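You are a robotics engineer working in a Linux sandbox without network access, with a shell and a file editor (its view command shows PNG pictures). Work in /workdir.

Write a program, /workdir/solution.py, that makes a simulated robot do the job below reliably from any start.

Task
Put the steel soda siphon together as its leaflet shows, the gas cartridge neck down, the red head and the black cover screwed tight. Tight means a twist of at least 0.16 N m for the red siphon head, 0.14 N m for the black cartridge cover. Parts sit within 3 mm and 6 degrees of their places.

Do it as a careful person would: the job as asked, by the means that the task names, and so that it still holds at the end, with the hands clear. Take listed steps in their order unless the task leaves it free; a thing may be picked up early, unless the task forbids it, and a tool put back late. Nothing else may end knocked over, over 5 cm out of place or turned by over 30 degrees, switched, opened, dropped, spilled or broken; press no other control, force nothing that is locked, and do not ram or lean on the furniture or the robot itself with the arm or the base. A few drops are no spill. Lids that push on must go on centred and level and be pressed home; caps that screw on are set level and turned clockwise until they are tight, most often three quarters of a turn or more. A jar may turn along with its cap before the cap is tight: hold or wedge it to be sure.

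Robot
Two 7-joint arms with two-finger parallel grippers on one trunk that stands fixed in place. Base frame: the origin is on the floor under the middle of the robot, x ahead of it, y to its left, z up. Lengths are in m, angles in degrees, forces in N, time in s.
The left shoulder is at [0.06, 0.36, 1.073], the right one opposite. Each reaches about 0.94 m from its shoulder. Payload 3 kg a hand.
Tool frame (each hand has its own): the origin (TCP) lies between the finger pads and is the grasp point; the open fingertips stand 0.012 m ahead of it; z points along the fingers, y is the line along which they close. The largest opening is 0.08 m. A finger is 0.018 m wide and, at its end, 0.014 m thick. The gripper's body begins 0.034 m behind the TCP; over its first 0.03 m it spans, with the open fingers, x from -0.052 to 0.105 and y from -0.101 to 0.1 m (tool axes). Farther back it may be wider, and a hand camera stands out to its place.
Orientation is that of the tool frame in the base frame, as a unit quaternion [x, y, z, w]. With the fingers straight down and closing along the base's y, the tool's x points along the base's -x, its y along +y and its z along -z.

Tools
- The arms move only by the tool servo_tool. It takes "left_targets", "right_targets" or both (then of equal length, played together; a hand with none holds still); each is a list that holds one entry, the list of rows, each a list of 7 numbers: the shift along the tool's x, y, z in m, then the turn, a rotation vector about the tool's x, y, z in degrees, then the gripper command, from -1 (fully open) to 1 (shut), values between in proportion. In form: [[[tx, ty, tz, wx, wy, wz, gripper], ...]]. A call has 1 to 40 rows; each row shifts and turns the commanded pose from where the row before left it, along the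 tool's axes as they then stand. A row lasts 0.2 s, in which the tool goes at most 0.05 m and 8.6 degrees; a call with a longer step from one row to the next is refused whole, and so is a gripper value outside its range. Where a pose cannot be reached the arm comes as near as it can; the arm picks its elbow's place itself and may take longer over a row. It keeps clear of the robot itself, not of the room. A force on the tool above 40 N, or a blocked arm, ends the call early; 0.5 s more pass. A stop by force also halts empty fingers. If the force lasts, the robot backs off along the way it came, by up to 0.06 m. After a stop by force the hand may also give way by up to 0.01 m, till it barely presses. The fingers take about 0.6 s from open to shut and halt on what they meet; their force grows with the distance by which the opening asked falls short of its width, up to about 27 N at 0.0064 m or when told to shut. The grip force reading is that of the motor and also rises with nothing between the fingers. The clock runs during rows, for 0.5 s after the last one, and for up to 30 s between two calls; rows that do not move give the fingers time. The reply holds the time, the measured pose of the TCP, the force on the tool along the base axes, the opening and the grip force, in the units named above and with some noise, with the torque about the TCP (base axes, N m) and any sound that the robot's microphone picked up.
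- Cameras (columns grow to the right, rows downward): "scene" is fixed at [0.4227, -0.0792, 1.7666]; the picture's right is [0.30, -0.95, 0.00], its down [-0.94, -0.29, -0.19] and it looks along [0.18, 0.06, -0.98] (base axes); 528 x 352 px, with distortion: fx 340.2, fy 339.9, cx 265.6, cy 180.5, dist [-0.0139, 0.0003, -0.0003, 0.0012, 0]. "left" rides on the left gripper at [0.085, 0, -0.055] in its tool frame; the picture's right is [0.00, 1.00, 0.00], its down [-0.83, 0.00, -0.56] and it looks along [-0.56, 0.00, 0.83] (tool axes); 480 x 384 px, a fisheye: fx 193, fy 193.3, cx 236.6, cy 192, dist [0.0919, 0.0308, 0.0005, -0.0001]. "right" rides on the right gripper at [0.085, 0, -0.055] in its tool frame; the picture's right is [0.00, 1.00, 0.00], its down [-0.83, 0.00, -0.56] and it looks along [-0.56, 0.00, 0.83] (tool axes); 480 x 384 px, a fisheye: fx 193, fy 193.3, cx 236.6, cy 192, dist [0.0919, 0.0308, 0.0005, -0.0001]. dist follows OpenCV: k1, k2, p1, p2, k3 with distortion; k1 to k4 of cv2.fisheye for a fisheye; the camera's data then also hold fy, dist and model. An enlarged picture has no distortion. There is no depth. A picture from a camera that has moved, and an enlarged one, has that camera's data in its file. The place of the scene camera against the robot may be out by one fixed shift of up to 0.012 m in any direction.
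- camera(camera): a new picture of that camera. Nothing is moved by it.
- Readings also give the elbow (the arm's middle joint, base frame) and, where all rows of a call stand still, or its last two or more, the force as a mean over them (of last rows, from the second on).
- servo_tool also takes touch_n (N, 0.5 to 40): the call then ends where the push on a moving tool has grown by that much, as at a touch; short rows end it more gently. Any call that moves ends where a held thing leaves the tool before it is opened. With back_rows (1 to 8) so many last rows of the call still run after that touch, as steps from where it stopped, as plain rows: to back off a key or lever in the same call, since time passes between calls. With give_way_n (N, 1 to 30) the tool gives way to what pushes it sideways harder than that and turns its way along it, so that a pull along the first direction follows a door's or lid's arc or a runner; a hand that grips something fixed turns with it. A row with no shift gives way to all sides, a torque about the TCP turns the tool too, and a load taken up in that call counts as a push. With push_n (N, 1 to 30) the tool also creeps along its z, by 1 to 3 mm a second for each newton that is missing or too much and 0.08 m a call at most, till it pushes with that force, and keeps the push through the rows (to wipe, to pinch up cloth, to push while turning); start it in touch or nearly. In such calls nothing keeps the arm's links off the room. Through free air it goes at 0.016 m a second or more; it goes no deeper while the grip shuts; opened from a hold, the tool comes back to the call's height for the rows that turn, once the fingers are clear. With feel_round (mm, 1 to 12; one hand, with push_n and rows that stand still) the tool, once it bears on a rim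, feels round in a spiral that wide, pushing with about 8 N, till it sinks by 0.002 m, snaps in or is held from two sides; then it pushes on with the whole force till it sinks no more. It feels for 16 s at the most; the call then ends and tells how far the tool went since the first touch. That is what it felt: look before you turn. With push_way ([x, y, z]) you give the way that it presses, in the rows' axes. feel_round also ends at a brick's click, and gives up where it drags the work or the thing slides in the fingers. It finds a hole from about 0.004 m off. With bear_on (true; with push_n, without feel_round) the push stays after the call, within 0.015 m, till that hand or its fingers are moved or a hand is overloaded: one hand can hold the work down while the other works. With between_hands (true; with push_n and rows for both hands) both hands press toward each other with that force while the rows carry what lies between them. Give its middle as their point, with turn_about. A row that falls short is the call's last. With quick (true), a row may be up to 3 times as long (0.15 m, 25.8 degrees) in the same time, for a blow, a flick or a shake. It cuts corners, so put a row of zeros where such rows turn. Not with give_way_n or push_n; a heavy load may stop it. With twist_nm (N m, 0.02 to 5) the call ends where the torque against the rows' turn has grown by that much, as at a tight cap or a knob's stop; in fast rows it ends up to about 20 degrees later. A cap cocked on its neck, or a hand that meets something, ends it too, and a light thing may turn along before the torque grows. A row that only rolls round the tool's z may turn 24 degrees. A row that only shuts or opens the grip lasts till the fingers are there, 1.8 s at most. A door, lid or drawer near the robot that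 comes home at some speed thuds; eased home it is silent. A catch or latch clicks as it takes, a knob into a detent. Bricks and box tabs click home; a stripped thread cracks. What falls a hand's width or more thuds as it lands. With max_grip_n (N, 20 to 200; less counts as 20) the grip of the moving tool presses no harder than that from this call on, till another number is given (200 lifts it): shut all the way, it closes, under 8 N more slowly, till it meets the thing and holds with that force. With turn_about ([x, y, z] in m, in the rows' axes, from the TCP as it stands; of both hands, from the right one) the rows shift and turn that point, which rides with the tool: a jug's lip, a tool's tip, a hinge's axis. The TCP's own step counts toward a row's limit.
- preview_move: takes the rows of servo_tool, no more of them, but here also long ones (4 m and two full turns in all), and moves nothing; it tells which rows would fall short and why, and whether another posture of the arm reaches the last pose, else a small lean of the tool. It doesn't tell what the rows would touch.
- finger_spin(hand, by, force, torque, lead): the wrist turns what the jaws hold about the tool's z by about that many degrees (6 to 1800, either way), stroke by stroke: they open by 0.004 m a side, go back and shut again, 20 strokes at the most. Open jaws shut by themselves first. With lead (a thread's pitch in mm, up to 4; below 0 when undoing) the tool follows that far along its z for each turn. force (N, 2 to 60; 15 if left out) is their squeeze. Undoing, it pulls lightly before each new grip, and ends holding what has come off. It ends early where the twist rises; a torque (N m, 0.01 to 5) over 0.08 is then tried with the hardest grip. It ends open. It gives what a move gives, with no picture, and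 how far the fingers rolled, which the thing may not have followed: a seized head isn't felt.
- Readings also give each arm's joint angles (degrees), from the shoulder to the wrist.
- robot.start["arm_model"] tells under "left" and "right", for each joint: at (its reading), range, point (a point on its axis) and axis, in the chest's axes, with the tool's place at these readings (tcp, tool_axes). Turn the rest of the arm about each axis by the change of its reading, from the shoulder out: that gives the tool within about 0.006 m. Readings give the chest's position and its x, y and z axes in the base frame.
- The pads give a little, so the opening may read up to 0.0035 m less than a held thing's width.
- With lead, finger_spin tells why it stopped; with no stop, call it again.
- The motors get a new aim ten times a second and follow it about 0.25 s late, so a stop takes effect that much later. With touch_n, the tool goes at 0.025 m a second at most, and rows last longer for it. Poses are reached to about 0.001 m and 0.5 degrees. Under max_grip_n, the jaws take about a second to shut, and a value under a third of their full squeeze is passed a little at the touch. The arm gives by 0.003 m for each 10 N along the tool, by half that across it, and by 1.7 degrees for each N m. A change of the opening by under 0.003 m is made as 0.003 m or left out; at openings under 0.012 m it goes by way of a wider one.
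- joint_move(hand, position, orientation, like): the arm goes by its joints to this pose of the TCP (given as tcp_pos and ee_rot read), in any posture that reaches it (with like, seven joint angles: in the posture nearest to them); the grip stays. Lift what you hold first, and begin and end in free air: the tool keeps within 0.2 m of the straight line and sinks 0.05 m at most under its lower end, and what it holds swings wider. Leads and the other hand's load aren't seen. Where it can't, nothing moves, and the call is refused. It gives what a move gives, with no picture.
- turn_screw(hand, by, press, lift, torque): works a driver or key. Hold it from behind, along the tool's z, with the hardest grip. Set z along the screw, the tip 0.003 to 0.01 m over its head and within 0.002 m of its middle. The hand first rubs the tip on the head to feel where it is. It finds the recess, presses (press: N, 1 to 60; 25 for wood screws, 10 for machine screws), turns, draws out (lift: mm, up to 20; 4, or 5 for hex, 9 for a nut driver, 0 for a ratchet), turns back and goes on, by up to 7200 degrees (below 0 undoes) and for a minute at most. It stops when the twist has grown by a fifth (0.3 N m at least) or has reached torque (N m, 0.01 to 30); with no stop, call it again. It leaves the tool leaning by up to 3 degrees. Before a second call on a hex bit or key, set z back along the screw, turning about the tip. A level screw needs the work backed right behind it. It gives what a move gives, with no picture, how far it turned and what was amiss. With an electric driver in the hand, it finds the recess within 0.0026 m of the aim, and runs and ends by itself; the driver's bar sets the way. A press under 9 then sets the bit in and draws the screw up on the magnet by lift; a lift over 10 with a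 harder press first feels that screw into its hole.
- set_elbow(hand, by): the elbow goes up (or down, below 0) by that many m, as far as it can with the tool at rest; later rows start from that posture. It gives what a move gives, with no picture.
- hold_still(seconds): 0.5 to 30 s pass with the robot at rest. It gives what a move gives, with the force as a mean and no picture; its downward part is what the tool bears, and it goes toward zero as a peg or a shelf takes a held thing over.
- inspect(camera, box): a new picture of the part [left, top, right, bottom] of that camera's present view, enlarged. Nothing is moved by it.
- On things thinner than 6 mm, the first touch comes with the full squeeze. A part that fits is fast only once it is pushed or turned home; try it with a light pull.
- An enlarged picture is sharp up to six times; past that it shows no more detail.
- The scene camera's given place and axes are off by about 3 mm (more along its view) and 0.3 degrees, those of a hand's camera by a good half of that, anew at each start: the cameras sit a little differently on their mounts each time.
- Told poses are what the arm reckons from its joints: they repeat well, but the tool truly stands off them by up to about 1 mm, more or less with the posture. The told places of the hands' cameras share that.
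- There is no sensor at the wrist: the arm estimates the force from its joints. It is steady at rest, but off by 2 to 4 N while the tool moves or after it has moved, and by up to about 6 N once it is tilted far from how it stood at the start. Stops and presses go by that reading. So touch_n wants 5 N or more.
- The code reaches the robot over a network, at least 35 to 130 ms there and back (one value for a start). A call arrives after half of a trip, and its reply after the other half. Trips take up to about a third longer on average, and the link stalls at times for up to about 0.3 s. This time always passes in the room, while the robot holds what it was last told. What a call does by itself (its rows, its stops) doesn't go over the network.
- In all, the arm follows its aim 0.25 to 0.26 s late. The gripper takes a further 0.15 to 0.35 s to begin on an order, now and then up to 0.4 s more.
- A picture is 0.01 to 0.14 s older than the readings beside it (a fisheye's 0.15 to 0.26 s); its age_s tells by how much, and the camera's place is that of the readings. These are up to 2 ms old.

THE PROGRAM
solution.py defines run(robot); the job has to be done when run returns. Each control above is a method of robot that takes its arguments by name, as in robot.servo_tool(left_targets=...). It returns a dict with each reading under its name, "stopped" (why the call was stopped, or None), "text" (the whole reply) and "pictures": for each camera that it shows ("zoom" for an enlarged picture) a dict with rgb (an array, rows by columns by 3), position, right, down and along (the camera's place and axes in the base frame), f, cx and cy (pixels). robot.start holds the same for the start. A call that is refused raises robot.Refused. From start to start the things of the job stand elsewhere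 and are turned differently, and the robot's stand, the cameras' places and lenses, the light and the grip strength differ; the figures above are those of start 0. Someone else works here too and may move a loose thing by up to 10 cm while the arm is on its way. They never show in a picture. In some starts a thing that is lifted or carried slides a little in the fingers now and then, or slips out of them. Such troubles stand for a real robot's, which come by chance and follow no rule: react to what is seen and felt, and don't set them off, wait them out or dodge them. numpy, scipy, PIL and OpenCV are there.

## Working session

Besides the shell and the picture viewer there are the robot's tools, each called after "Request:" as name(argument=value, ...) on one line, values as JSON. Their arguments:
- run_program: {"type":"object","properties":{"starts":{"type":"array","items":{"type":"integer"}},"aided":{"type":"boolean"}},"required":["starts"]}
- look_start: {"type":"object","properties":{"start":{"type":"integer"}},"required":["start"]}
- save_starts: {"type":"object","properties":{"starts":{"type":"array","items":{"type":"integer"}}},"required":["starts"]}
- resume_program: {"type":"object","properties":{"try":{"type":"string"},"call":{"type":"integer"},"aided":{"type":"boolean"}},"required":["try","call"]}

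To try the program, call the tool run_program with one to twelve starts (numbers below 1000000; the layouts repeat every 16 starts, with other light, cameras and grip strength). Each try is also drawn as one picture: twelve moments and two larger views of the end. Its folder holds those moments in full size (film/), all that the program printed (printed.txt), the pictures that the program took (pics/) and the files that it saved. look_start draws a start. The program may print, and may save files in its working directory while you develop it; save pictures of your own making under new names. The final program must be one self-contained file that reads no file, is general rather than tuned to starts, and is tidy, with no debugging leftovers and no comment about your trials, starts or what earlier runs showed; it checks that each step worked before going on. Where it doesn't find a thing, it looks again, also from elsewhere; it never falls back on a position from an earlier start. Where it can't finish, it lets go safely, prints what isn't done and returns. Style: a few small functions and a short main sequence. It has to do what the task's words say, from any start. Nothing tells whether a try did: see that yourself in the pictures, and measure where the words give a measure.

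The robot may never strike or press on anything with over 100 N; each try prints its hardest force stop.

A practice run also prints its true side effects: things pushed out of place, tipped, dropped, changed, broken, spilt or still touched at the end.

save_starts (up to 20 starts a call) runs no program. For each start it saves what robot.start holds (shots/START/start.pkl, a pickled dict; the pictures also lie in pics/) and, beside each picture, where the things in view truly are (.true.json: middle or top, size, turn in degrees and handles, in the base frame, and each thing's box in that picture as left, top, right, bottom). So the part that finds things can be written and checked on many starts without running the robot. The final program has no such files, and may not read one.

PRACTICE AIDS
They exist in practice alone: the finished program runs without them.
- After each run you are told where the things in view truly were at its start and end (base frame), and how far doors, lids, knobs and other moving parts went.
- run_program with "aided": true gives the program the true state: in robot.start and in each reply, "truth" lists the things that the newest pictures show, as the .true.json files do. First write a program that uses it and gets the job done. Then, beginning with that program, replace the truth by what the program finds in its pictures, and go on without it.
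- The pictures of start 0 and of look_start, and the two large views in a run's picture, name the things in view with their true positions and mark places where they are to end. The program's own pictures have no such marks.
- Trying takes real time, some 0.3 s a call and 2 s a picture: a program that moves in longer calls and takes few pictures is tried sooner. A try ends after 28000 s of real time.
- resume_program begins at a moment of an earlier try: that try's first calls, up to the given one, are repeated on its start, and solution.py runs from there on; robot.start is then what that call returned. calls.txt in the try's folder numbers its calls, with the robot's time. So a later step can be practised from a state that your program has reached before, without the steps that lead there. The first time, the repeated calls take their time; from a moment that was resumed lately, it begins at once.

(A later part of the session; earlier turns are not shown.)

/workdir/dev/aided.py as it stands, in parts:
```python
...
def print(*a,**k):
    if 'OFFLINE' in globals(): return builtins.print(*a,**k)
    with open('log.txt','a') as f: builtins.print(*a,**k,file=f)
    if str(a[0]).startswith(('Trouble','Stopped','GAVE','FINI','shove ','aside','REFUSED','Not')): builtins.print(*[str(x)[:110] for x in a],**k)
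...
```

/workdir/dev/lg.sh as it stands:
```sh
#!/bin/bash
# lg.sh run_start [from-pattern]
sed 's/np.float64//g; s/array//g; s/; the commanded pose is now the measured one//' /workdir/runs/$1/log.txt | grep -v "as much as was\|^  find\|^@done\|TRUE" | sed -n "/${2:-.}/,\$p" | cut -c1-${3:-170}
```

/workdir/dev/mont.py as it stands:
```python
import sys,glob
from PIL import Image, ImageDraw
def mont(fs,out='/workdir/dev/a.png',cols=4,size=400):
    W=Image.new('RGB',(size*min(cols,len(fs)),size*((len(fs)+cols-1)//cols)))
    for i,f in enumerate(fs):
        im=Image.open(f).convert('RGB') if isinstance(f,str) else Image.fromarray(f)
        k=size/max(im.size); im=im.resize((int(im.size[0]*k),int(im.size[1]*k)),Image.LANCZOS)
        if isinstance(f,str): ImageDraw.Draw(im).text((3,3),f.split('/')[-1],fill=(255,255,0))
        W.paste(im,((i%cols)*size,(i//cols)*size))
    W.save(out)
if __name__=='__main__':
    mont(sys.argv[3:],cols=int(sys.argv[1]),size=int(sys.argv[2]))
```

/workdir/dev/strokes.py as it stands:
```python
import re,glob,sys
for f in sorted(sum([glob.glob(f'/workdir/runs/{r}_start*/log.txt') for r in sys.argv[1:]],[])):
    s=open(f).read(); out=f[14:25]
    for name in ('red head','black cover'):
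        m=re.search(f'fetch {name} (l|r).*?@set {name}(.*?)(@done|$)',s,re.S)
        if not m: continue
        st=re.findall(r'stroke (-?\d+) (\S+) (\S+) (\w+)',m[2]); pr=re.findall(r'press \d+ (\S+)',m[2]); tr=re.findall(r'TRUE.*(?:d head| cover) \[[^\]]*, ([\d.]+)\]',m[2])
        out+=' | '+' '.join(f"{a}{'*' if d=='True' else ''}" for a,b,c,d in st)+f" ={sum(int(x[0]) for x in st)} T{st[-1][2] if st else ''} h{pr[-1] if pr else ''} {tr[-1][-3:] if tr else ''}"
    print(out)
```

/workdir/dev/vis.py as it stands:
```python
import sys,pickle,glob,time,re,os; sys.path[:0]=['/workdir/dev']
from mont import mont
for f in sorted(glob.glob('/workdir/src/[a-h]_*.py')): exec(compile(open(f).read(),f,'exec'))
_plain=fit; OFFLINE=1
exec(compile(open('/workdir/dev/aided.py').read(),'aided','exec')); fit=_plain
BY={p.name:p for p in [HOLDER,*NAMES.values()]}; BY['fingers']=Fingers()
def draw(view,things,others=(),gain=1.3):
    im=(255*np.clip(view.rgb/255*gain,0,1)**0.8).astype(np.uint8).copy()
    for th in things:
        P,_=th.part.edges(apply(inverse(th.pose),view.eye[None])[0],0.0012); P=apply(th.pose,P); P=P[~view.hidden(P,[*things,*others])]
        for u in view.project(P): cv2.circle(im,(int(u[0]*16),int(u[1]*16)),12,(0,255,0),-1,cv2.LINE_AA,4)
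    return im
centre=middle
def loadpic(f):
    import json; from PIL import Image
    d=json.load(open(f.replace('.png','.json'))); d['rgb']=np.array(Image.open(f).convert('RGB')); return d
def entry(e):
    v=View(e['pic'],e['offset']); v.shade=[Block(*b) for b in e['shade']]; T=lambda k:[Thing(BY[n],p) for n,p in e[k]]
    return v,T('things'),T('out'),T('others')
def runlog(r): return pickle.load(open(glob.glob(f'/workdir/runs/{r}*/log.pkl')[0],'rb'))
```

Request:
run_program(starts=[77,78,79,81,82,83,84,85,86,87], aided=true)

```text
start 77: the program ran to its end; ended at 1102 s after 690 calls; force stops 1, the hardest at 40 N; side effects: none; picture: runs/050_start77/film.png
truly, at the start (base frame, m): steel siphon flask middle [0.716, -0.044, 0.822], turned 89.0 degrees; white level sleeve middle [0.762, 0.111, 0.864], turned -95.0 degrees; blue riser tube middle [0.818, 0.106, 0.824], turned -95.0 degrees; siphon gasket middle [0.62, 0.113, 0.744], turned 41.0 degrees; brass gas valve middle [0.623, -0.009, 0.756], turned -142.0 degrees; gas cartridge middle [0.532, 0.006, 0.773], turned 73.0 degrees; red siphon head middle [0.832, -0.005, 0.76], turned -108.0 degrees; black cartridge cover middle [0.792, -0.161, 0.756], turned 168.0 degrees; empanada middle [0.647, 0.275, 0.759], turned -86.0 degrees; cartridge holder middle [0.705, -0.165, 0.753], turned -90.0 degrees; empanada middle [0.73, 0.275, 0.759], turned -93.0 degrees; baking tray middle [0.725, 0.275, 0.745], turned -90.0 degrees; tube holder middle [0.79, 0.109, 0.81], turned -95.0 degrees; empanada box left front ear middle [0.596, 0.442, 0.741], turned to -0.0 degrees (shut 90.0, open 0.0); empanada middle [0.813, 0.275, 0.759], turned -88.0 degrees; empanada box inner wall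 middle [0.725, 0.393, 0.741], turned to 0.0 degrees (shut 90.0, open 0.0)
truly, at the end (base frame, m): steel siphon flask middle [0.61, -0.113, 0.822], turned 6.0 degrees; white level sleeve middle [0.611, -0.113, 0.889], turned 147.0 degrees; blue riser tube middle [0.611, -0.113, 0.858], turned 136.0 degrees; siphon gasket middle [0.61, -0.114, 0.92], turned -88.0 degrees; brass gas valve middle [0.611, -0.114, 0.951], turned -161.0 degrees; gas cartridge middle [0.612, -0.114, 0.98], turned 25.0 degrees; red siphon head middle [0.613, -0.115, 0.925], turned 153.0 degrees; black cartridge cover middle [0.61, -0.113, 0.984], turned 53.0 degrees; empanada box left front ear middle [0.596, 0.442, 0.741], turned to -0.0 degrees (shut 90.0, open 0.0); empanada box left side middle [0.596, 0.543, 0.741], turned to 0.0 degrees (shut 90.0, open 0.0)
truly, parts that move: empanada box left front ear turns from 90 (shut) to 0 (open) degrees: -0 at the start, -0 to -0 on the way, -0 at the end; empanada box inner wall turns from 90 (shut) to 0 (open) degrees: 0 at the start, 0 to 0 on the way, 0 at the end; empanada box wall top turns from 90 (shut) to 0 (open) degrees: -0 at the start, -0 to -0 on the way, -0 at the end; empanada box left side turns from 90 (shut) to 0 (open) degrees: 0 at the start, 0 to 0 on the way, 0 at the end; empanada box front wall turns from 90 (shut) to 0 (open) degrees: -0 at the start, -0 to -0 on the way, -0 at the end
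Trouble: the fingers met something on the way
Trouble: the fingers met something on the way
aside black cover right -90 0.032 3.86
FINISHED

start 78: the program ran to its end; ended at 898 s after 575 calls; force stops 0; side effects: none; picture: runs/050_start78/film.png
truly, at the start (base frame, m): steel siphon flask middle [0.682, -0.035, 0.822], turned -97.0 degrees; white level sleeve middle [0.692, 0.083, 0.864], turned -80.0 degrees; blue riser tube middle [0.748, 0.093, 0.824], turned -80.0 degrees; siphon gasket middle [0.568, -0.15, 0.744], turned -159.0 degrees; brass gas valve middle [0.725, -0.212, 0.756], turned 66.0 degrees; gas cartridge middle [0.67, 0.179, 0.773], turned 8.0 degrees; red siphon head middle [0.524, 0.1, 0.76], turned -17.0 degrees; black cartridge cover middle [0.761, -0.135, 0.756], turned -132.0 degrees; empanada middle [0.597, 0.275, 0.759], turned -86.0 degrees; empanada middle [0.68, 0.275, 0.759], turned -93.0 degrees; tube holder middle [0.72, 0.088, 0.81], turned -80.0 degrees; baking tray middle [0.675, 0.275, 0.745], turned -90.0 degrees; empanada middle [0.763, 0.275, 0.759], turned -88.0 degrees; empanada box inner wall middle [0.675, 0.393, 0.741], turned to 0.0 degrees (shut 90.0, open 0.0); cartridge holder middle [0.655, -0.165, 0.753], turned -90.0 degrees; empanada box left front ear middle [0.546, 0.442, 0.741], turned to -0.0 degrees (shut 90.0, open 0.0)
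truly, at the end (base frame, m): steel siphon flask middle [0.706, -0.037, 0.822], turned -159.0 degrees; gas cartridge middle [0.707, -0.037, 0.98], turned -33.0 degrees; red siphon head middle [0.705, -0.034, 0.925], turned -60.0 degrees; black cartridge cover middle [0.706, -0.037, 0.984], turned 96.0 degrees; empanada box left front ear middle [0.546, 0.442, 0.741], turned to -0.0 degrees (shut 90.0, open 0.0); empanada box left side middle [0.546, 0.543, 0.741], turned to 0.0 degrees (shut 90.0, open 0.0)
truly, parts that move: empanada box inner wall turns from 90 (shut) to 0 (open) degrees: 0 at the start, 0 to 0 on the way, 0 at the end; empanada box left front ear turns from 90 (shut) to 0 (open) degrees: -0 at the start, -0 to -0 on the way, -0 at the end; empanada box wall top turns from 90 (shut) to 0 (open) degrees: -0 at the start, -0 to -0 on the way, -0 at the end; empanada box front wall turns from 90 (shut) to 0 (open) degrees: -0 at the start, -0 to -0 on the way, -0 at the end; empanada box left side turns from 90 (shut) to 0 (open) degrees: 0 at the start, 0 to 0 on the way, 0 at the end; empanada box right front ear turns from 90 (shut) to 0 (open) degrees: -0 at the start, -0 to -0 on the way, -0 at the end
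Trouble: the brass valve is not where it was
FINISHED

start 79: the program ran to its end; ended at 918 s after 569 calls; force stops 0; side effects: none; picture: runs/050_start79/film.png
truly, at the start (base frame, m): steel siphon flask middle [0.691, 0.061, 0.822], turned -101.0 degrees; white level sleeve middle [0.602, 0.192, 0.864], turned -102.0 degrees; blue riser tube middle [0.657, 0.181, 0.824], turned -102.0 degrees; siphon gasket middle [0.711, -0.13, 0.744], turned -15.0 degrees; brass gas valve middle [0.739, 0.158, 0.756], turned 166.0 degrees; gas cartridge middle [0.843, 0.194, 0.773], turned -86.0 degrees; red siphon head middle [0.545, 0.024, 0.76], turned 72.0 degrees; black cartridge cover middle [0.812, -0.08, 0.756], turned -152.0 degrees; empanada middle [0.597, 0.375, 0.759], turned -86.0 degrees; tube holder middle [0.629, 0.186, 0.81], turned -102.0 degrees; empanada middle [0.68, 0.375, 0.759], turned -93.0 degrees; baking tray middle [0.675, 0.375, 0.745], turned -90.0 degrees; cartridge holder middle [0.655, -0.065, 0.753], turned -90.0 degrees; empanada box left front ear middle [0.546, 0.542, 0.741], turned to -0.0 degrees (shut 90.0, open 0.0); empanada box inner wall middle [0.675, 0.493, 0.741], turned to 0.0 degrees (shut 90.0, open 0.0); empanada middle [0.763, 0.375, 0.759], turned -88.0 degrees
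truly, at the end (base frame, m): steel siphon flask middle [0.711, 0.061, 0.822], turned -180.0 degrees; brass gas valve middle [0.711, 0.061, 0.951], turned 151.0 degrees; gas cartridge middle [0.711, 0.06, 0.98], turned -145.0 degrees; red siphon head middle [0.71, 0.058, 0.925], turned 69.0 degrees; black cartridge cover middle [0.711, 0.061, 0.984], turned -123.0 degrees; empanada middle [0.597, 0.375, 0.759], turned -86.0 degrees; empanada box left front ear middle [0.546, 0.542, 0.741], turned to -0.0 degrees (shut 90.0, open 0.0)
truly, parts that move: empanada box left front ear turns from 90 (shut) to 0 (open) degrees: -0 at the start, -0 to -0 on the way, -0 at the end; empanada box inner wall turns from 90 (shut) to 0 (open) degrees: 0 at the start, 0 to 0 on the way, 0 at the end; empanada box wall top turns from 90 (shut) to 0 (open) degrees: -0 at the start, -0 to -0 on the way, -0 at the end
Trouble: the black cover is not where it was
FINISHED

start 81: the program ran to its end; ended at 966 s after 570 calls; force stops 0; side effects: none; picture: runs/050_start81/film.png
truly, at the start (base frame, m): steel siphon flask middle [0.741, 0.052, 0.822], turned -168.0 degrees; white level sleeve middle [0.758, 0.164, 0.864], turned -95.0 degrees; blue riser tube middle [0.814, 0.159, 0.824], turned -95.0 degrees; siphon gasket middle [0.743, 0.256, 0.744], turned 14.0 degrees; brass gas valve middle [0.631, -0.097, 0.756], turned 44.0 degrees; gas cartridge middle [0.886, 0.183, 0.773], turned 83.0 degrees; red siphon head middle [0.624, 0.079, 0.772], turned -74.0 degrees; black cartridge cover middle [0.878, 0.05, 0.756], turned 33.0 degrees; empanada middle [0.697, 0.375, 0.759], turned -86.0 degrees; empanada middle [0.78, 0.375, 0.759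], turned -93.0 degrees; empanada box left front ear middle [0.646, 0.542, 0.741], turned to -0.0 degrees (shut 90.0, open 0.0); baking tray middle [0.775, 0.375, 0.745], turned -90.0 degrees; tube holder middle [0.786, 0.161, 0.81], turned -95.0 degrees; empanada box inner wall middle [0.775, 0.493, 0.741], turned to 0.0 degrees (shut 90.0, open 0.0); empanada box wall top middle [0.775, 0.518, 0.741], turned to -0.0 degrees (shut 90.0, open 0.0); cartridge holder middle [0.755, -0.065, 0.753], turned -90.0 degrees
truly, at the end (base frame, m): steel siphon flask middle [0.634, 0.186, 0.822], turned -176.0 degrees; white level sleeve middle [0.634, 0.186, 0.889], turned -117.0 degrees; blue riser tube middle [0.634, 0.186, 0.857], turned -117.0 degrees; siphon gasket middle [0.635, 0.186, 0.92], turned 8.0 degrees; brass gas valve middle [0.634, 0.186, 0.951], turned 62.0 degrees; gas cartridge middle [0.635, 0.185, 0.98], turned 48.0 degrees; red siphon head middle [0.634, 0.189, 0.925], turned -97.0 degrees; black cartridge cover middle [0.634, 0.186, 0.984], turned -93.0 degrees
truly, parts that move: empanada box left front ear turns from 90 (shut) to 0 (open) degrees: -0 at the start, -0 to -0 on the way, -0 at the end; empanada box inner wall turns from 90 (shut) to 0 (open) degrees: 0 at the start, 0 to 0 on the way, 0 at the end; empanada box wall top turns from 90 (shut) to 0 (open) degrees: -0 at the start, -0 to -0 on the way, -0 at the end; empanada box front wall turns from 90 (shut) to 0 (open) degrees: -0 at the start, -0 to -0 on the way, -0 at the end
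aside black cover left -135 0.032 3.6
FINISHED

start 82: the program ran to its end; ended at 912 s after 556 calls; force stops 0; side effects: none; picture: runs/050_start82/film.png
truly, at the start (base frame, m): steel siphon flask middle [0.715, 0.042, 0.822], turned -87.0 degrees; white level sleeve middle [0.747, 0.194, 0.864], turned -105.0 degrees; blue riser tube middle [0.801, 0.179, 0.824], turned -105.0 degrees; siphon gasket middle [0.798, 0.075, 0.744], turned 173.0 degrees; brass gas valve middle [0.603, 0.257, 0.756], turned 75.0 degrees; gas cartridge middle [0.854, 0.07, 0.773], turned 26.0 degrees; red siphon head middle [0.605, 0.128, 0.76], turned -144.0 degrees; black cartridge cover middle [0.803, -0.068, 0.756], turned 179.0 degrees; cartridge holder middle [0.705, -0.065, 0.753], turned -90.0 degrees; empanada middle [0.647, 0.375, 0.759], turned -86.0 degrees; empanada middle [0.73, 0.375, 0.759], turned -93.0 degrees; baking tray middle [0.725, 0.375, 0.745], turned -90.0 degrees; tube holder middle [0.774, 0.187, 0.81], turned -105.0 degrees; empanada box left front ear middle [0.596, 0.542, 0.741], turned to -0.0 degrees (shut 90.0, open 0.0); empanada middle [0.813, 0.375, 0.759], turned -88.0 degrees; empanada box inner wall middle [0.725, 0.493, 0.741], turned to 0.0 degrees (shut 90.0, open 0.0)
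truly, at the end (base frame, m): steel siphon flask middle [0.634, 0.189, 0.822], turned -153.0 degrees; white level sleeve middle [0.635, 0.189, 0.889], turned 147.0 degrees; blue riser tube middle [0.635, 0.189, 0.858], turned 148.0 degrees; siphon gasket middle [0.635, 0.189, 0.92], turned 157.0 degrees; brass gas valve middle [0.634, 0.19, 0.951], turned 50.0 degrees; gas cartridge middle [0.635, 0.189, 0.98], turned 31.0 degrees; red siphon head middle [0.637, 0.19, 0.925], turned -171.0 degrees; black cartridge cover middle [0.634, 0.189, 0.984], turned -83.0 degrees; empanada box left front ear middle [0.596, 0.542, 0.741], turned to -0.0 degrees (shut 90.0, open 0.0); empanada middle [0.647, 0.375, 0.759], turned -86.0 degrees
truly, parts that move: empanada box left front ear turns from 90 (shut) to 0 (open) degrees: -0 at the start, -0 to -0 on the way, -0 at the end; empanada box inner wall turns from 90 (shut) to 0 (open) degrees: 0 at the start, 0 to 0 on the way, 0 at the end; empanada box wall top turns from 90 (shut) to 0 (open) degrees: -0 at the start, -0 to -0 on the way, -0 at the end
FINISHED

start 83: the program ran to its end; ended at 918 s after 546 calls; force stops 0; side effects: none; picture: runs/050_start83/film.png
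truly, at the start (base frame, m): steel siphon flask middle [0.677, 0.096, 0.822], turned 23.0 degrees; white level sleeve middle [0.733, 0.208, 0.864], turned -89.0 degrees; blue riser tube middle [0.789, 0.209, 0.824], turned -89.0 degrees; siphon gasket middle [0.751, -0.095, 0.744], turned -176.0 degrees; brass gas valve middle [0.811, 0.074, 0.756], turned 162.0 degrees; gas cartridge middle [0.783, 0.025, 0.773], turned 71.0 degrees; red siphon head middle [0.547, 0.13, 0.76], turned -171.0 degrees; black cartridge cover middle [0.605, 0.236, 0.756], turned 65.0 degrees; empanada middle [0.597, 0.425, 0.759], turned -86.0 degrees; tube holder middle [0.761, 0.208, 0.81], turned -89.0 degrees; empanada middle [0.68, 0.425, 0.759], turned -93.0 degrees; baking tray middle [0.675, 0.425, 0.745], turned -90.0 degrees; cartridge holder middle [0.655, -0.015, 0.753], turned -90.0 degrees; empanada middle [0.763, 0.425, 0.759], turned -88.0 degrees; empanada box inner wall middle [0.675, 0.543, 0.741], turned to 0.0 degrees (shut 90.0, open 0.0); empanada box left front ear middle [0.546, 0.592, 0.741], turned to -0.0 degrees (shut 90.0, open 0.0)
truly, at the end (base frame, m): steel siphon flask middle [0.571, 0.022, 0.822], turned -66.0 degrees; white level sleeve middle [0.572, 0.022, 0.889], turned 124.0 degrees; blue riser tube middle [0.571, 0.022, 0.858], turned 126.0 degrees; siphon gasket middle [0.572, 0.021, 0.92], turned 130.0 degrees; brass gas valve middle [0.572, 0.022, 0.951], turned 78.0 degrees; gas cartridge middle [0.572, 0.022, 0.98], turned 61.0 degrees; red siphon head middle [0.57, 0.019, 0.925], turned 68.0 degrees; black cartridge cover middle [0.571, 0.022, 0.984], turned 49.0 degrees; empanada middle [0.597, 0.425, 0.759], turned -86.0 degrees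; empanada box left front ear middle [0.546, 0.592, 0.741], turned to -0.0 degrees (shut 90.0, open 0.0)
truly, parts that move: empanada box inner wall turns from 90 (shut) to 0 (open) degrees: 0 at the start, 0 to 0 on the way, 0 at the end; empanada box left front ear turns from 90 (shut) to 0 (open) degrees: -0 at the start, -0 to -0 on the way, -0 at the end; empanada box wall top turns from 90 (shut) to 0 (open) degrees: -0 at the start, -0 to -0 on the way, -0 at the end; empanada box front wall turns from 90 (shut) to 0 (open) degrees: -0 at the start, -0 to -0 on the way, -0 at the end
FINISHED

start 84: the program ran to its end; ended at 957 s after 574 calls; force stops 1, the hardest at 40 N; side effects: none; picture: runs/050_start84/film.png
truly, at the start (base frame, m): steel siphon flask middle [0.758, -0.093, 0.822], turned -93.0 degrees; white level sleeve middle [0.69, 0.036, 0.864], turned -61.0 degrees; blue riser tube middle [0.739, 0.062, 0.824], turned -61.0 degrees; siphon gasket middle [0.568, 0.03, 0.744], turned 82.0 degrees; brass gas valve middle [0.872, 0.007, 0.756], turned -16.0 degrees; gas cartridge middle [0.561, -0.055, 0.773], turned 160.0 degrees; red siphon head middle [0.609, -0.143, 0.76], turned -93.0 degrees; black cartridge cover middle [0.797, -0.175, 0.756], turned 177.0 degrees; empanada middle [0.647, 0.225, 0.759], turned -86.0 degrees; cartridge holder middle [0.705, -0.215, 0.753], turned -90.0 degrees; tube holder middle [0.714, 0.049, 0.81], turned -61.0 degrees; empanada middle [0.73, 0.225, 0.759], turned -93.0 degrees; baking tray middle [0.725, 0.225, 0.745], turned -90.0 degrees; empanada box left front ear middle [0.596, 0.392, 0.741], turned to -0.0 degrees (shut 90.0, open 0.0); empanada box inner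 wall middle [0.725, 0.343, 0.741], turned to 0.0 degrees (shut 90.0, open 0.0); empanada box wall top middle [0.725, 0.368, 0.741], turned to -0.0 degrees (shut 90.0, open 0.0)
truly, at the end (base frame, m): steel siphon flask middle [0.598, -0.247, 0.822], turned 142.0 degrees; white level sleeve middle [0.599, -0.247, 0.889], turned 174.0 degrees; blue riser tube middle [0.599, -0.247, 0.858], turned -176.0 degrees; siphon gasket middle [0.599, -0.248, 0.92], turned -47.0 degrees; brass gas valve middle [0.599, -0.247, 0.951], turned -98.0 degrees; gas cartridge middle [0.6, -0.247, 0.98], turned 97.0 degrees; red siphon head middle [0.596, -0.247, 0.925], turned 1.0 degrees; black cartridge cover middle [0.598, -0.247, 0.984], turned 27.0 degrees; empanada box left front ear middle [0.596, 0.392, 0.741], turned to -0.0 degrees (shut 90.0, open 0.0); empanada box left side middle [0.596, 0.493, 0.741], turned to 0.0 degrees (shut 90.0, open 0.0)
truly, parts that move: empanada box left front ear turns from 90 (shut) to 0 (open) degrees: -0 at the start, -0 to -0 on the way, -0 at the end; empanada box inner wall turns from 90 (shut) to 0 (open) degrees: 0 at the start, 0 to 0 on the way, 0 at the end; empanada box wall top turns from 90 (shut) to 0 (open) degrees: -0 at the start, -0 to -0 on the way, -0 at the end; empanada box front wall turns from 90 (shut) to 0 (open) degrees: -0 at the start, -0 to -0 on the way, -0 at the end; empanada box left side turns from 90 (shut) to 0 (open) degrees: 0 at the start, 0 to 0 on the way, 0 at the end
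FINISHED

start 85: the program ran to its end; ended at 952 s after 602 calls; force stops 0; side effects: none; picture: runs/050_start85/film.png
truly, at the start (base frame, m): steel siphon flask middle [0.745, 0.031, 0.822], turned -160.0 degrees; white level sleeve middle [0.777, 0.173, 0.864], turned -77.0 degrees; blue riser tube middle [0.831, 0.186, 0.824], turned -77.0 degrees; siphon gasket middle [0.771, -0.084, 0.744], turned 113.0 degrees; brass gas valve middle [0.723, -0.128, 0.756], turned -162.0 degrees; gas cartridge middle [0.81, -0.149, 0.773], turned -111.0 degrees; red siphon head middle [0.664, 0.147, 0.76], turned 174.0 degrees; black cartridge cover middle [0.839, 0.017, 0.756], turned -95.0 degrees; cartridge holder middle [0.705, -0.065, 0.753], turned -90.0 degrees; empanada middle [0.647, 0.375, 0.759], turned -86.0 degrees; tube holder middle [0.804, 0.179, 0.81], turned -77.0 degrees; empanada middle [0.73, 0.375, 0.759], turned -93.0 degrees; baking tray middle [0.725, 0.375, 0.745], turned -90.0 degrees
truly, at the end (base frame, m): steel siphon flask middle [0.645, 0.057, 0.822], turned 132.0 degrees; white level sleeve middle [0.645, 0.057, 0.889], turned -131.0 degrees; blue riser tube middle [0.645, 0.057, 0.858], turned 174.0 degrees; siphon gasket middle [0.646, 0.057, 0.92], turned 11.0 degrees; gas cartridge middle [0.646, 0.057, 0.98], turned -120.0 degrees; red siphon head middle [0.643, 0.059, 0.925], turned -57.0 degrees; black cartridge cover middle [0.645, 0.057, 0.984], turned -106.0 degrees; empanada box left front ear middle [0.596, 0.542, 0.741], turned to -0.0 degrees (shut 90.0, open 0.0); empanada middle [0.647, 0.375, 0.759], turned -86.0 degrees
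truly, parts that move: empanada box inner wall turns from 90 (shut) to 0 (open) degrees: 0 at the start, 0 to 0 on the way, 0 at the end; empanada box left front ear turns from 90 (shut) to 0 (open) degrees: -0 at the start, -0 to -0 on the way, -0 at the end; empanada box wall top turns from 90 (shut) to 0 (open) degrees: -0 at the start, -0 to -0 on the way, -0 at the end
Trouble: stopped in row 4 (left hand): the held thing left the tool; the commanded pose is now the measured one
FINISHED

start 86: the program ran to its end; ended at 924 s after 745 calls; force stops 0; side effects: ss gasket on the floor; picture: runs/050_start86/film.png
truly, at the start (base frame, m): steel siphon flask middle [0.58, 0.02, 0.822], turned -88.0 degrees; white level sleeve middle [0.715, 0.217, 0.864], turned -106.0 degrees; blue riser tube middle [0.769, 0.202, 0.824], turned -106.0 degrees; siphon gasket middle [0.724, 0.066, 0.744], turned -24.0 degrees; brass gas valve middle [0.709, -0.065, 0.756], turned -19.0 degrees; gas cartridge middle [0.663, 0.075, 0.773], turned 44.0 degrees; red siphon head middle [0.594, 0.141, 0.76], turned -82.0 degrees; black cartridge cover middle [0.601, 0.242, 0.756], turned 12.0 degrees; empanada middle [0.597, 0.375, 0.759], turned -86.0 degrees; cartridge holder middle [0.655, -0.065, 0.753], turned -90.0 degrees; empanada middle [0.68, 0.375, 0.759], turned -93.0 degrees; baking tray middle [0.675, 0.375, 0.745], turned -90.0 degrees; empanada box left front ear middle [0.546, 0.542, 0.741], turned to -0.0 degrees (shut 90.0, open 0.0); tube holder middle [0.742, 0.209, 0.81], turned -106.0 degrees; empanada box inner wall middle [0.675, 0.493, 0.741], turned to 0.0 degrees (shut 90.0, open 0.0); empanada middle [0.763, 0.375, 0.759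], turned -88.0 degrees
truly, at the end (base frame, m): steel siphon flask middle [0.561, -0.079, 0.822], turned -88.0 degrees; white level sleeve middle [0.561, -0.08, 0.889], turned -147.0 degrees; blue riser tube middle [0.561, -0.08, 0.858], turned -152.0 degrees; brass gas valve middle [0.709, -0.065, 0.756], turned -19.0 degrees; gas cartridge middle [0.663, 0.075, 0.773], turned 44.0 degrees; red siphon head middle [0.594, 0.141, 0.76], turned -82.0 degrees; black cartridge cover middle [0.601, 0.242, 0.756], turned 12.0 degrees; empanada middle [0.597, 0.375, 0.759], turned -86.0 degrees; empanada box left front ear middle [0.546, 0.542, 0.741], turned to -0.0 degrees (shut 90.0, open 0.0)
truly, parts that move: empanada box left front ear turns from 90 (shut) to 0 (open) degrees: -0 at the start, -0 to -0 on the way, -0 at the end; empanada box inner wall turns from 90 (shut) to 0 (open) degrees: 0 at the start, 0 to 0 on the way, 0 at the end; empanada box wall top turns from 90 (shut) to 0 (open) degrees: -0 at the start, -0 to -0 on the way, -0 at the end
Trouble: stopped (left hand): the held thing left the tool; the commanded pose is now the measured one
Trouble: the gasket is not on the siphon
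Trouble: the fingers did not close on the gasket
Trouble: the gasket is not on the siphon
Trouble: the fingers did not close on the gasket
Trouble: the fingers did not close on the gasket
Trouble: the fingers did not close on the gasket
Trouble: the fingers did not close on the gasket
Stopped: the fingers did not close on the gasket
Not done: the gasket is not in its place
Not done: the red head is not in its place
Not done: the brass valve is not in its place
Not done: the gas cartridge is not in its place
Not done: the black cover is not in its place
FINISHED

start 87: the program ran to its end; ended at 1206 s after 680 calls; force stops 0; side effects: none; picture: runs/050_start87/film.png
truly, at the start (base frame, m): steel siphon flask middle [0.688, -0.073, 0.822], turned 82.0 degrees; white level sleeve middle [0.637, 0.112, 0.864], turned -94.0 degrees; blue riser tube middle [0.692, 0.108, 0.824], turned -94.0 degrees; siphon gasket middle [0.608, -0.209, 0.744], turned 41.0 degrees; brass gas valve middle [0.832, -0.033, 0.756], turned -166.0 degrees; gas cartridge middle [0.734, -0.248, 0.773], turned -114.0 degrees; red siphon head middle [0.542, 0.059, 0.76], turned -83.0 degrees; black cartridge cover middle [0.823, -0.123, 0.756], turned 144.0 degrees; tube holder middle [0.664, 0.11, 0.81], turned -94.0 degrees; empanada middle [0.647, 0.275, 0.759], turned -86.0 degrees; empanada middle [0.73, 0.275, 0.759], turned -93.0 degrees; baking tray middle [0.725, 0.275, 0.745], turned -90.0 degrees; empanada box left front ear middle [0.596, 0.442, 0.741], turned to -0.0 degrees (shut 90.0, open 0.0); empanada middle [0.813, 0.275, 0.759], turned -88.0 degrees; empanada box inner wall middle [0.725, 0.393, 0.741], turned to 0.0 degrees (shut 90.0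, open 0.0); empanada box wall top middle [0.725, 0.418, 0.741], turned to -0.0 degrees (shut 90.0, open 0.0)
truly, at the end (base frame, m): steel siphon flask middle [0.652, 0.015, 0.822], turned 70.0 degrees; white level sleeve middle [0.652, 0.014, 0.889], turned 138.0 degrees; blue riser tube middle [0.652, 0.014, 0.857], turned 35.0 degrees; brass gas valve middle [0.653, 0.014, 0.951], turned 28.0 degrees; gas cartridge middle [0.652, 0.014, 0.98], turned 69.0 degrees; red siphon head middle [0.653, 0.017, 0.925], turned -82.0 degrees; black cartridge cover middle [0.653, 0.014, 0.984], turned 139.0 degrees; empanada box left front ear middle [0.596, 0.442, 0.741], turned to -0.0 degrees (shut 90.0, open 0.0); empanada box left side middle [0.596, 0.543, 0.741], turned to 0.0 degrees (shut 90.0, open 0.0)
truly, parts that move: empanada box left front ear turns from 90 (shut) to 0 (open) degrees: -0 at the start, -0 to -0 on the way, -0 at the end; empanada box inner wall turns from 90 (shut) to 0 (open) degrees: 0 at the start, 0 to 0 on the way, 0 at the end; empanada box wall top turns from 90 (shut) to 0 (open) degrees: -0 at the start, -0 to -0 on the way, -0 at the end; empanada box left side turns from 90 (shut) to 0 (open) degrees: 0 at the start, 0 to 0 on the way, 0 at the end; empanada box front wall turns from 90 (shut) to 0 (open) degrees: -0 at the start, -0 to -0 on the way, -0 at the end
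FINISHED
```

```bash
cd /workdir; dev/lg.sh 050_start86 "fetch gasket" 170 | head -12; n=$(grep -o "STOP [0-9]*" runs/050_start86/log.txt | head -1 | cut -d' ' -f2); sed -n "$((n-12)),$((n+2))p" runs/050_start86/calls.txt | cut -c1-100 | tr '\n' ';'; echo; echo; dev/lg.sh 050_start77 . 170 | grep -B4 -A1 "^Trouble\|^STOP"; echo; dev/lg.sh 050_start84 . 170 | grep -B3 -A2 "^STOP"; python3 dev/strokes.py 050
```

```text
fetch gasket left lean -15 4.65
  close 0.8 [ 0.08 -0.14  0.  ]
  gap 0.0236 15.3
  getaway [0.72 0.06 0.76] [0.   0.   0.12 0.   0.04 0.2  0.   0.04 0.2 ] 3.8 3.6
  load [0.46 0.52 0.51 0.47 0.53 0.43 0.3 ] 2.0 [ 2.94  0.02 -1.83]
STOP 185 joint_move stopped (left hand): the held thing left the tool
SOUND 185 heard: thud
Trouble: stopped (left hand): the held thing left the tool
SOUND 186 heard: thud, thud
SOUND 187 heard: thud
SURVEY errors  flask 3/0 valve 1/0 ridge 1/0  head 5/0 cover 2/0 holder 2
@survey2 call 247
173 242.2 s inspect;174 245.6 s servo_tool;175 247.2 s servo_tool;176 248.5 s servo_tool;177 253.2 s servo_tool;178 254.4 s hold_still;179 254.5 s inspect;180 256.2 s joint_move;181 257.1 s joint_move;182 258.0 s joint_move;183 258.9 s joint_move;184 259.9 s joint_move;185 260.8 s joint_move;186 261.9 s hold_still;187 263.0 s hold_still;

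  set at 0.3 [-0.41  0.11] True
@set white sleeve call 105
  top 0.72 [-0.19  0.29  0.02] 0.2
  press 15 0.5 [-0.6, 2.0, 10.0]
STOP 115 servo_tool stopped in row 4 (left hand): the force on the tool passed its limit at 40 N (the readings are from after the stop)
  press 28 1.3 [1.1, 0.8, -0.2]
--
  press 15 2.4 [0.9, 0.0, 11.6]
  press 28 0.4 [-2.2, 3.9, 27.6]
fetch red head right lean -90 4.39
  close 0.65 [-0.16  1.01  0.  ]
Trouble: the fingers met something on the way
SURVEY errors  flask 2/0 valve 2/0 ridge 1/0  head 2/1 cover 2/1 holder 1
@survey2 call 269
fetch red head right lean -90 4.87
  close 0.64 [-0.58  0.07  0.  ]
Trouble: the fingers met something on the way
SURVEY errors  flask 2/0 valve 1/0 ridge 2/0  head 3/0 cover 1/1 holder 1

  set at -1.1 [ 0.01 -0.19] True
@set white sleeve call 98
  top 0.77 [-0.   -0.5  -0.89] 0.4
STOP 107 servo_tool stopped in row 4 (right hand): the force on the tool passed its limit at 40 N (the readings are from after the stop)
  press 15 -1.0 [0.5, 1.1, 3.6]
  press 28 -0.9 [-7.9, -3.4, 27.7]
050_start77 | 263 32* 221* 263 261 32* 20* 46* =1138 T-0.14 h0.7 925 | 266 266 266 265 39* 7* 12* =1121 T0.14 h0.7 984
050_start78 | 253 165* 60* 118* 254 175* 7* 15* =1047 T-0.16 h0.2 925 | 240 239 240 240 79* 17* 33* =1088 T0.1 h1.1 984
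050_start79 | 23* 252 236 245 236 42* 16* 22* =1072 T-0.1 h0.5 925 | 255 238 238 238 96* 21* 10* =1096 T-0.26 h0.5 984
050_start81 | 245 237 238 238 60* 4* 6* =1028 T0.03 h-0.2 925 | 256 256 264 263 47* 22* 23* =1131 T-0.08 h-0.1 984
050_start82 | 250 242 250 258 32* 22* 18* =1072 T0.02 h0.8 925 | 266 266 265 263 12* 10* 25* =1107 T-0.11 h0.6 984
050_start83 | 260 243 251 259 63* 17* 27* =1120 T0.09 h0.4 925 | 263 263 245 255 67* 18* 19* =1130 T0.08 h0.5 984
050_start84 | 255 238 238 238 69* 13* 38* =1089 T-0.11 h-0.9 925 | 270 270 270 270 32* 39* 18* =1169 T-0.09 h-0.1 984
050_start85 | 238 245 236 235 75* 22* 17* =1068 T0.07 h0.9 925 | 251 258 240 248 50* 14* 19* =1080 T0.11 h0.8 984
050_start86
050_start87 | 250* 5* 246 19* 47* 11* 57* 29* 245 71* 254 237 16* 27* 6* =1520 T0.18 h-0.8 925 | 256 239 238 41* 247 246 255 255 238 238 238 43* 7* 18* =2559 T0.11 h0.2 984
```

View /workdir/runs/050_start86/film.png

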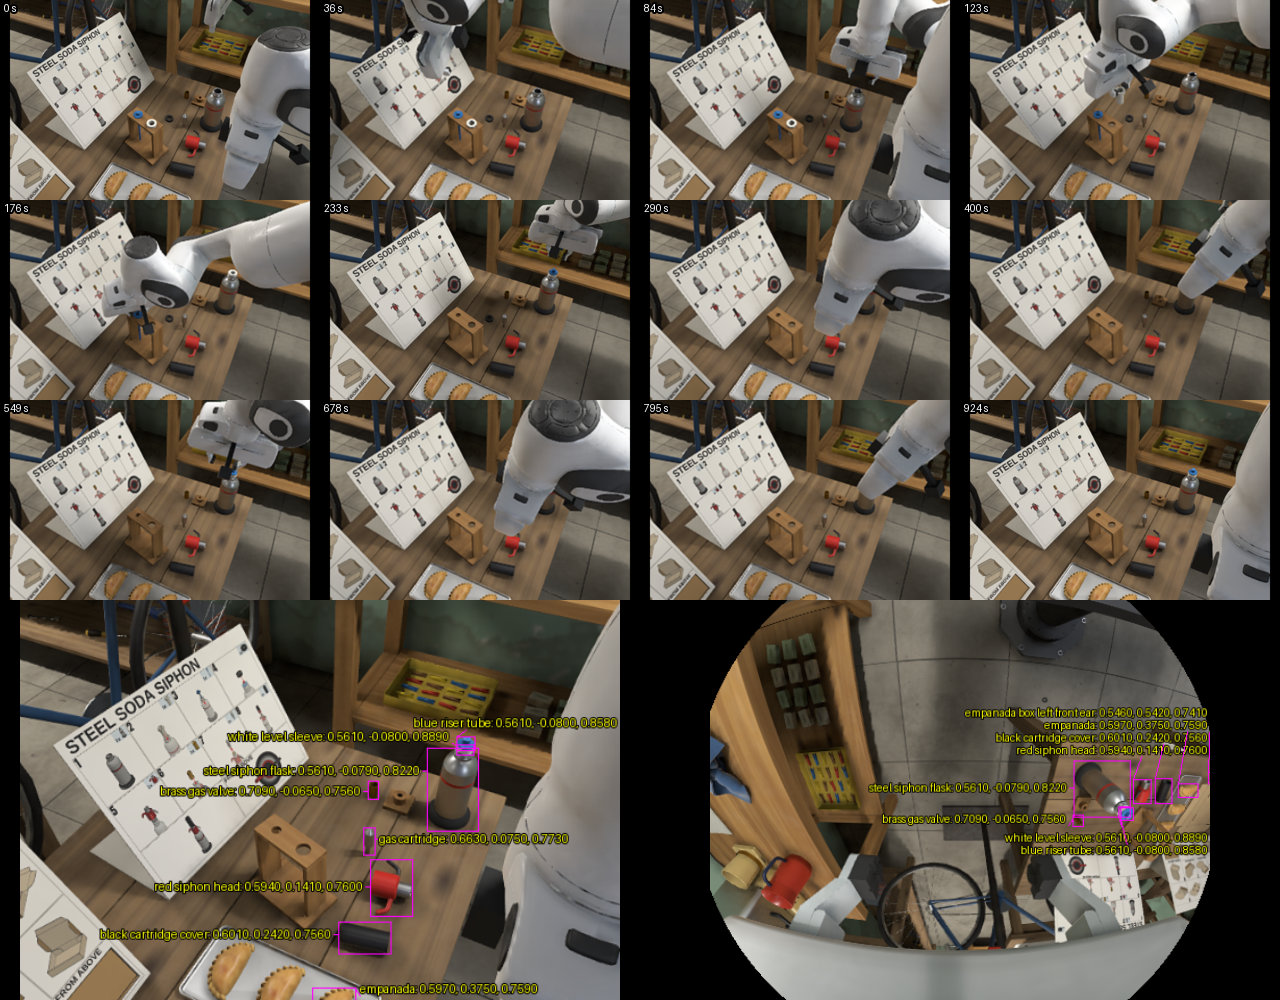

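```bash
cd /workdir; dev/lg.sh 050_start87 "@set red" 100 | grep -v "^  \(close\|load\|vantage\|siphon\|getaway\|set at\)" | awk '/top/{t=$0} /gap/{g=$3} /stroke/{print $0, "| grip", g, "|", t} /@set/{print}' | sed 's/  */ /g' | cut -c1-110; grep TRUE runs/050_start87/log.txt | tail -4 | cut -c1-140
```

```text
@set red head call 233
 stroke 250 1.2 -0.01 True | grip 28.5 | top 0.6 [ -2.28 0.6 -10.3 ] 0.3
 stroke 5 -0.6 0.08 True | grip 29.4 | top 0.57 [ 1.28 0.15 -1.33] 0.3
 stroke 246 1.9 -0.06 False | grip 29.2 | top 0.59 [-1.2 0.61 -1.28] 0.2
 stroke 19 -0.5 0.04 True | grip 29.0 | top 0.59 [ 0.6 -0.2 -1.73] 0.3
 stroke 47 1.6 0.26 True | grip 29.1 | top 0.58 [ 0.65 1.03 -1.44] 0.3
 stroke 11 -0.3 0.12 True | grip 28.8 | top 0.59 [-0.53 0.42 -1.2 ] 0.2
 stroke 57 1.7 0.22 True | grip 29.2 | top 0.61 [ 0.55 0.6 -1.26] 0.2
 stroke 29 -0.2 -0.01 True | grip 28.6 | top 0.57 [-0.35 -0.68 -1.36] 0.3
 stroke 245 3.4 0.1 False | grip 28.8 | top 0.6 [ 0.21 0.47 -1.5 ] 0.2
 stroke 71 1.3 0.18 True | grip 29.3 | top 0.62 [-0.28 1.17 -1.28] 0.2
 stroke 254 3.0 -0.03 False | grip 29.0 | top 0.6 [ 0.91 -0.29 -1.53] 0.3
 stroke 237 2.3 0.09 False | grip 28.9 | top 0.6 [-0.83 2.36 -1.08] 0.2
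 stroke 16 -0.1 -0.2 True | grip 28.9 | top 0.59 [-0.91 0.67 -1.77] 0.3
 stroke 27 -0.4 0.04 True | grip 29.5 | top 0.59 [ 1.92 0.58 -1.55] 0.4
 stroke 6 -0.3 0.18 True | grip 29.1 | top 0.58 [ 0.04 0.48 -1.46] 0.2
@set brass valve call 430
@set gas cartridge call 472
@set black cover call 518
 stroke 256 2.4 -0.04 False | grip 29.2 | top 0.65 [ 0.9 -1.34 1.06] 0.4
 stroke 239 2.1 -0.24 False | grip 29.0 | top 0.59 [-0.95 0.62 -1.21] 0.6
 stroke 238 2.1 -0.02 False | grip 28.8 | top 0.6 [-0.37 0.38 -1.67] 0.7
 stroke 41 -0.1 -0.1 True | grip 29.2 | top 0.58 [-0.24 -0.24 -1.12] 0.7
 stroke 247 2.7 0.01 False | grip 28.9 | top 0.54 [ 1.12 -0.86 -0.67] 0.5
 stroke 246 3.0 0.03 False | grip 29.3 | top 0.61 [-0.11 0.49 -2.02] 0.2
 stroke 255 0.7 0.04 False | grip 28.8 | top 0.58 [-0.48 -0.18 -0.06] 0.3
 stroke 255 0.4 -0.02 False | grip 28.8 | top 0.56 [ 0.54 -0.14 -0.07] 0.5
 stroke 238 0.3 -0.03 False | grip 28.8 | top 0.67 [ 0.3 -0.03 -0.19] 0.4
 stroke 238 0.6 0.03 False | grip 29.0 | top 0.64 [-0.86 0.32 -0.39] 0.4
 stroke 238 0.4 -0.04 False | grip 29.2 | top 0.62 [ 0.02 -0.36 -0.33] 0.2
 stroke 43 -0.4 -0.01 True | grip 28.7 | top 0.65 [-0.5 -0.35 0.07] 0.3
 stroke 7 -0.1 -0.04 True | grip 29.0 | top 0.65 [ 1.7 -1.83 0.01] 0.3
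 stroke 18 -0.4 0.11 True | grip 28.6 | top 0.72 [ 0.12 -0.34 0.13] 0.4
   TRUE flask [0.65, 0.015, 0.822] yaw 73.0 tilt 0; d head [0.652, 0.013, 0.925] yaw 109.0 tilt 0;
   TRUE flask [0.65, 0.015, 0.822] yaw 73.0 tilt 0;  valve [0.652, 0.016, 0.951] yaw -142.0 tilt 0;
   TRUE flask [0.65, 0.015, 0.822] yaw 73.0 tilt 0; tridge [0.653, 0.016, 0.98] yaw -101.0 tilt 0;
   TRUE flask [0.652, 0.015, 0.822] yaw 70.0 tilt 0;  cover [0.653, 0.014, 0.984] yaw 139.0 tilt 0;
```

```bash
cd /workdir; dev/lg.sh 050_start87 "fetch red" 130 | head -11; grep -h "SOUND" runs/050_start87/log.txt; grep TRUE runs/050_start87/log.txt | head -3 | cut -c1-140; cd dev; python3 - <<'EOF'
from vis import *
L=runlog('050_start87'); idx=[i for i,l in enumerate(L) if tuple(l['doubt'])==(4,4,2.5,0.7,0.7,0.01)]
h=[i for i in idx if L[i]['things'][0][0]=='red head']; c=[i for i in idx if L[i]['things'][0][0]=='black cover']; print(h,c)
ims=[]
for i in [h[0],h[1],h[3],h[9],h[11],h[12],c[4],c[6],c[7],c[8],c[9],c[10]]:
    v,th,out,oth=entry(L[i]); im=draw(v,out,oth); cv2.putText(im,f"{i} x-axis {np.degrees(np.arctan2(*v.tool[1::-1,0])):.0f}",(5,25),0,0.8,(255,255,0),2); ims.append(im)
mont(ims,cols=6,size=320)
EOF
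```

```text
fetch red head right lean 45 2.78
  close 0.66 [-0.5  -0.47  0.  ]
  gap 0.0232 29.2
  getaway [0.54 0.06 0.78] [0.   0.   0.13 0.1  0.06 0.22 0.1  0.06 0.22] 34.1 28.9
  load [0.77 0.77 0.77 0.77 0.77 0.77 0.77] 0.4 [-0.24  0.12 -0.04]
  vantage [ 0.    0.04  0.   20.  ] 1.01
  siphon 0.42 [ 0.33  1.07 -0.66]
  load [0.72 0.7  0.71 0.7  0.69 0.72 0.7 ] 0.2 [-0.14 -0.03  0.14]
  set at 9.1 [-0.75  0.05] True
@set red head call 233
  top 0.6 [ -2.28   0.6  -10.3 ] 0.3
   TRUE flask [0.648, 0.008, 0.822] yaw 84.0 tilt 0; sleeve [0.648, 0.008, 0.889] yaw -124.0 tilt 0;
   TRUE flask [0.648, 0.008, 0.822] yaw 84.0 tilt 0; r tube [0.649, 0.008, 0.858] yaw -109.0 tilt 0;
   TRUE flask [0.648, 0.008, 0.822] yaw 84.0 tilt 0; gasket [0.65, 0.008, 0.92] yaw 41.0 tilt 0;
[93, 94, 95, 96, 97, 98, 99, 100, 101, 102, 103, 104, 105, 106, 107, 108] [161, 162, 163, 164, 165, 166, 167, 168, 169, 170, 171, 172, 173, 174, 175]
```

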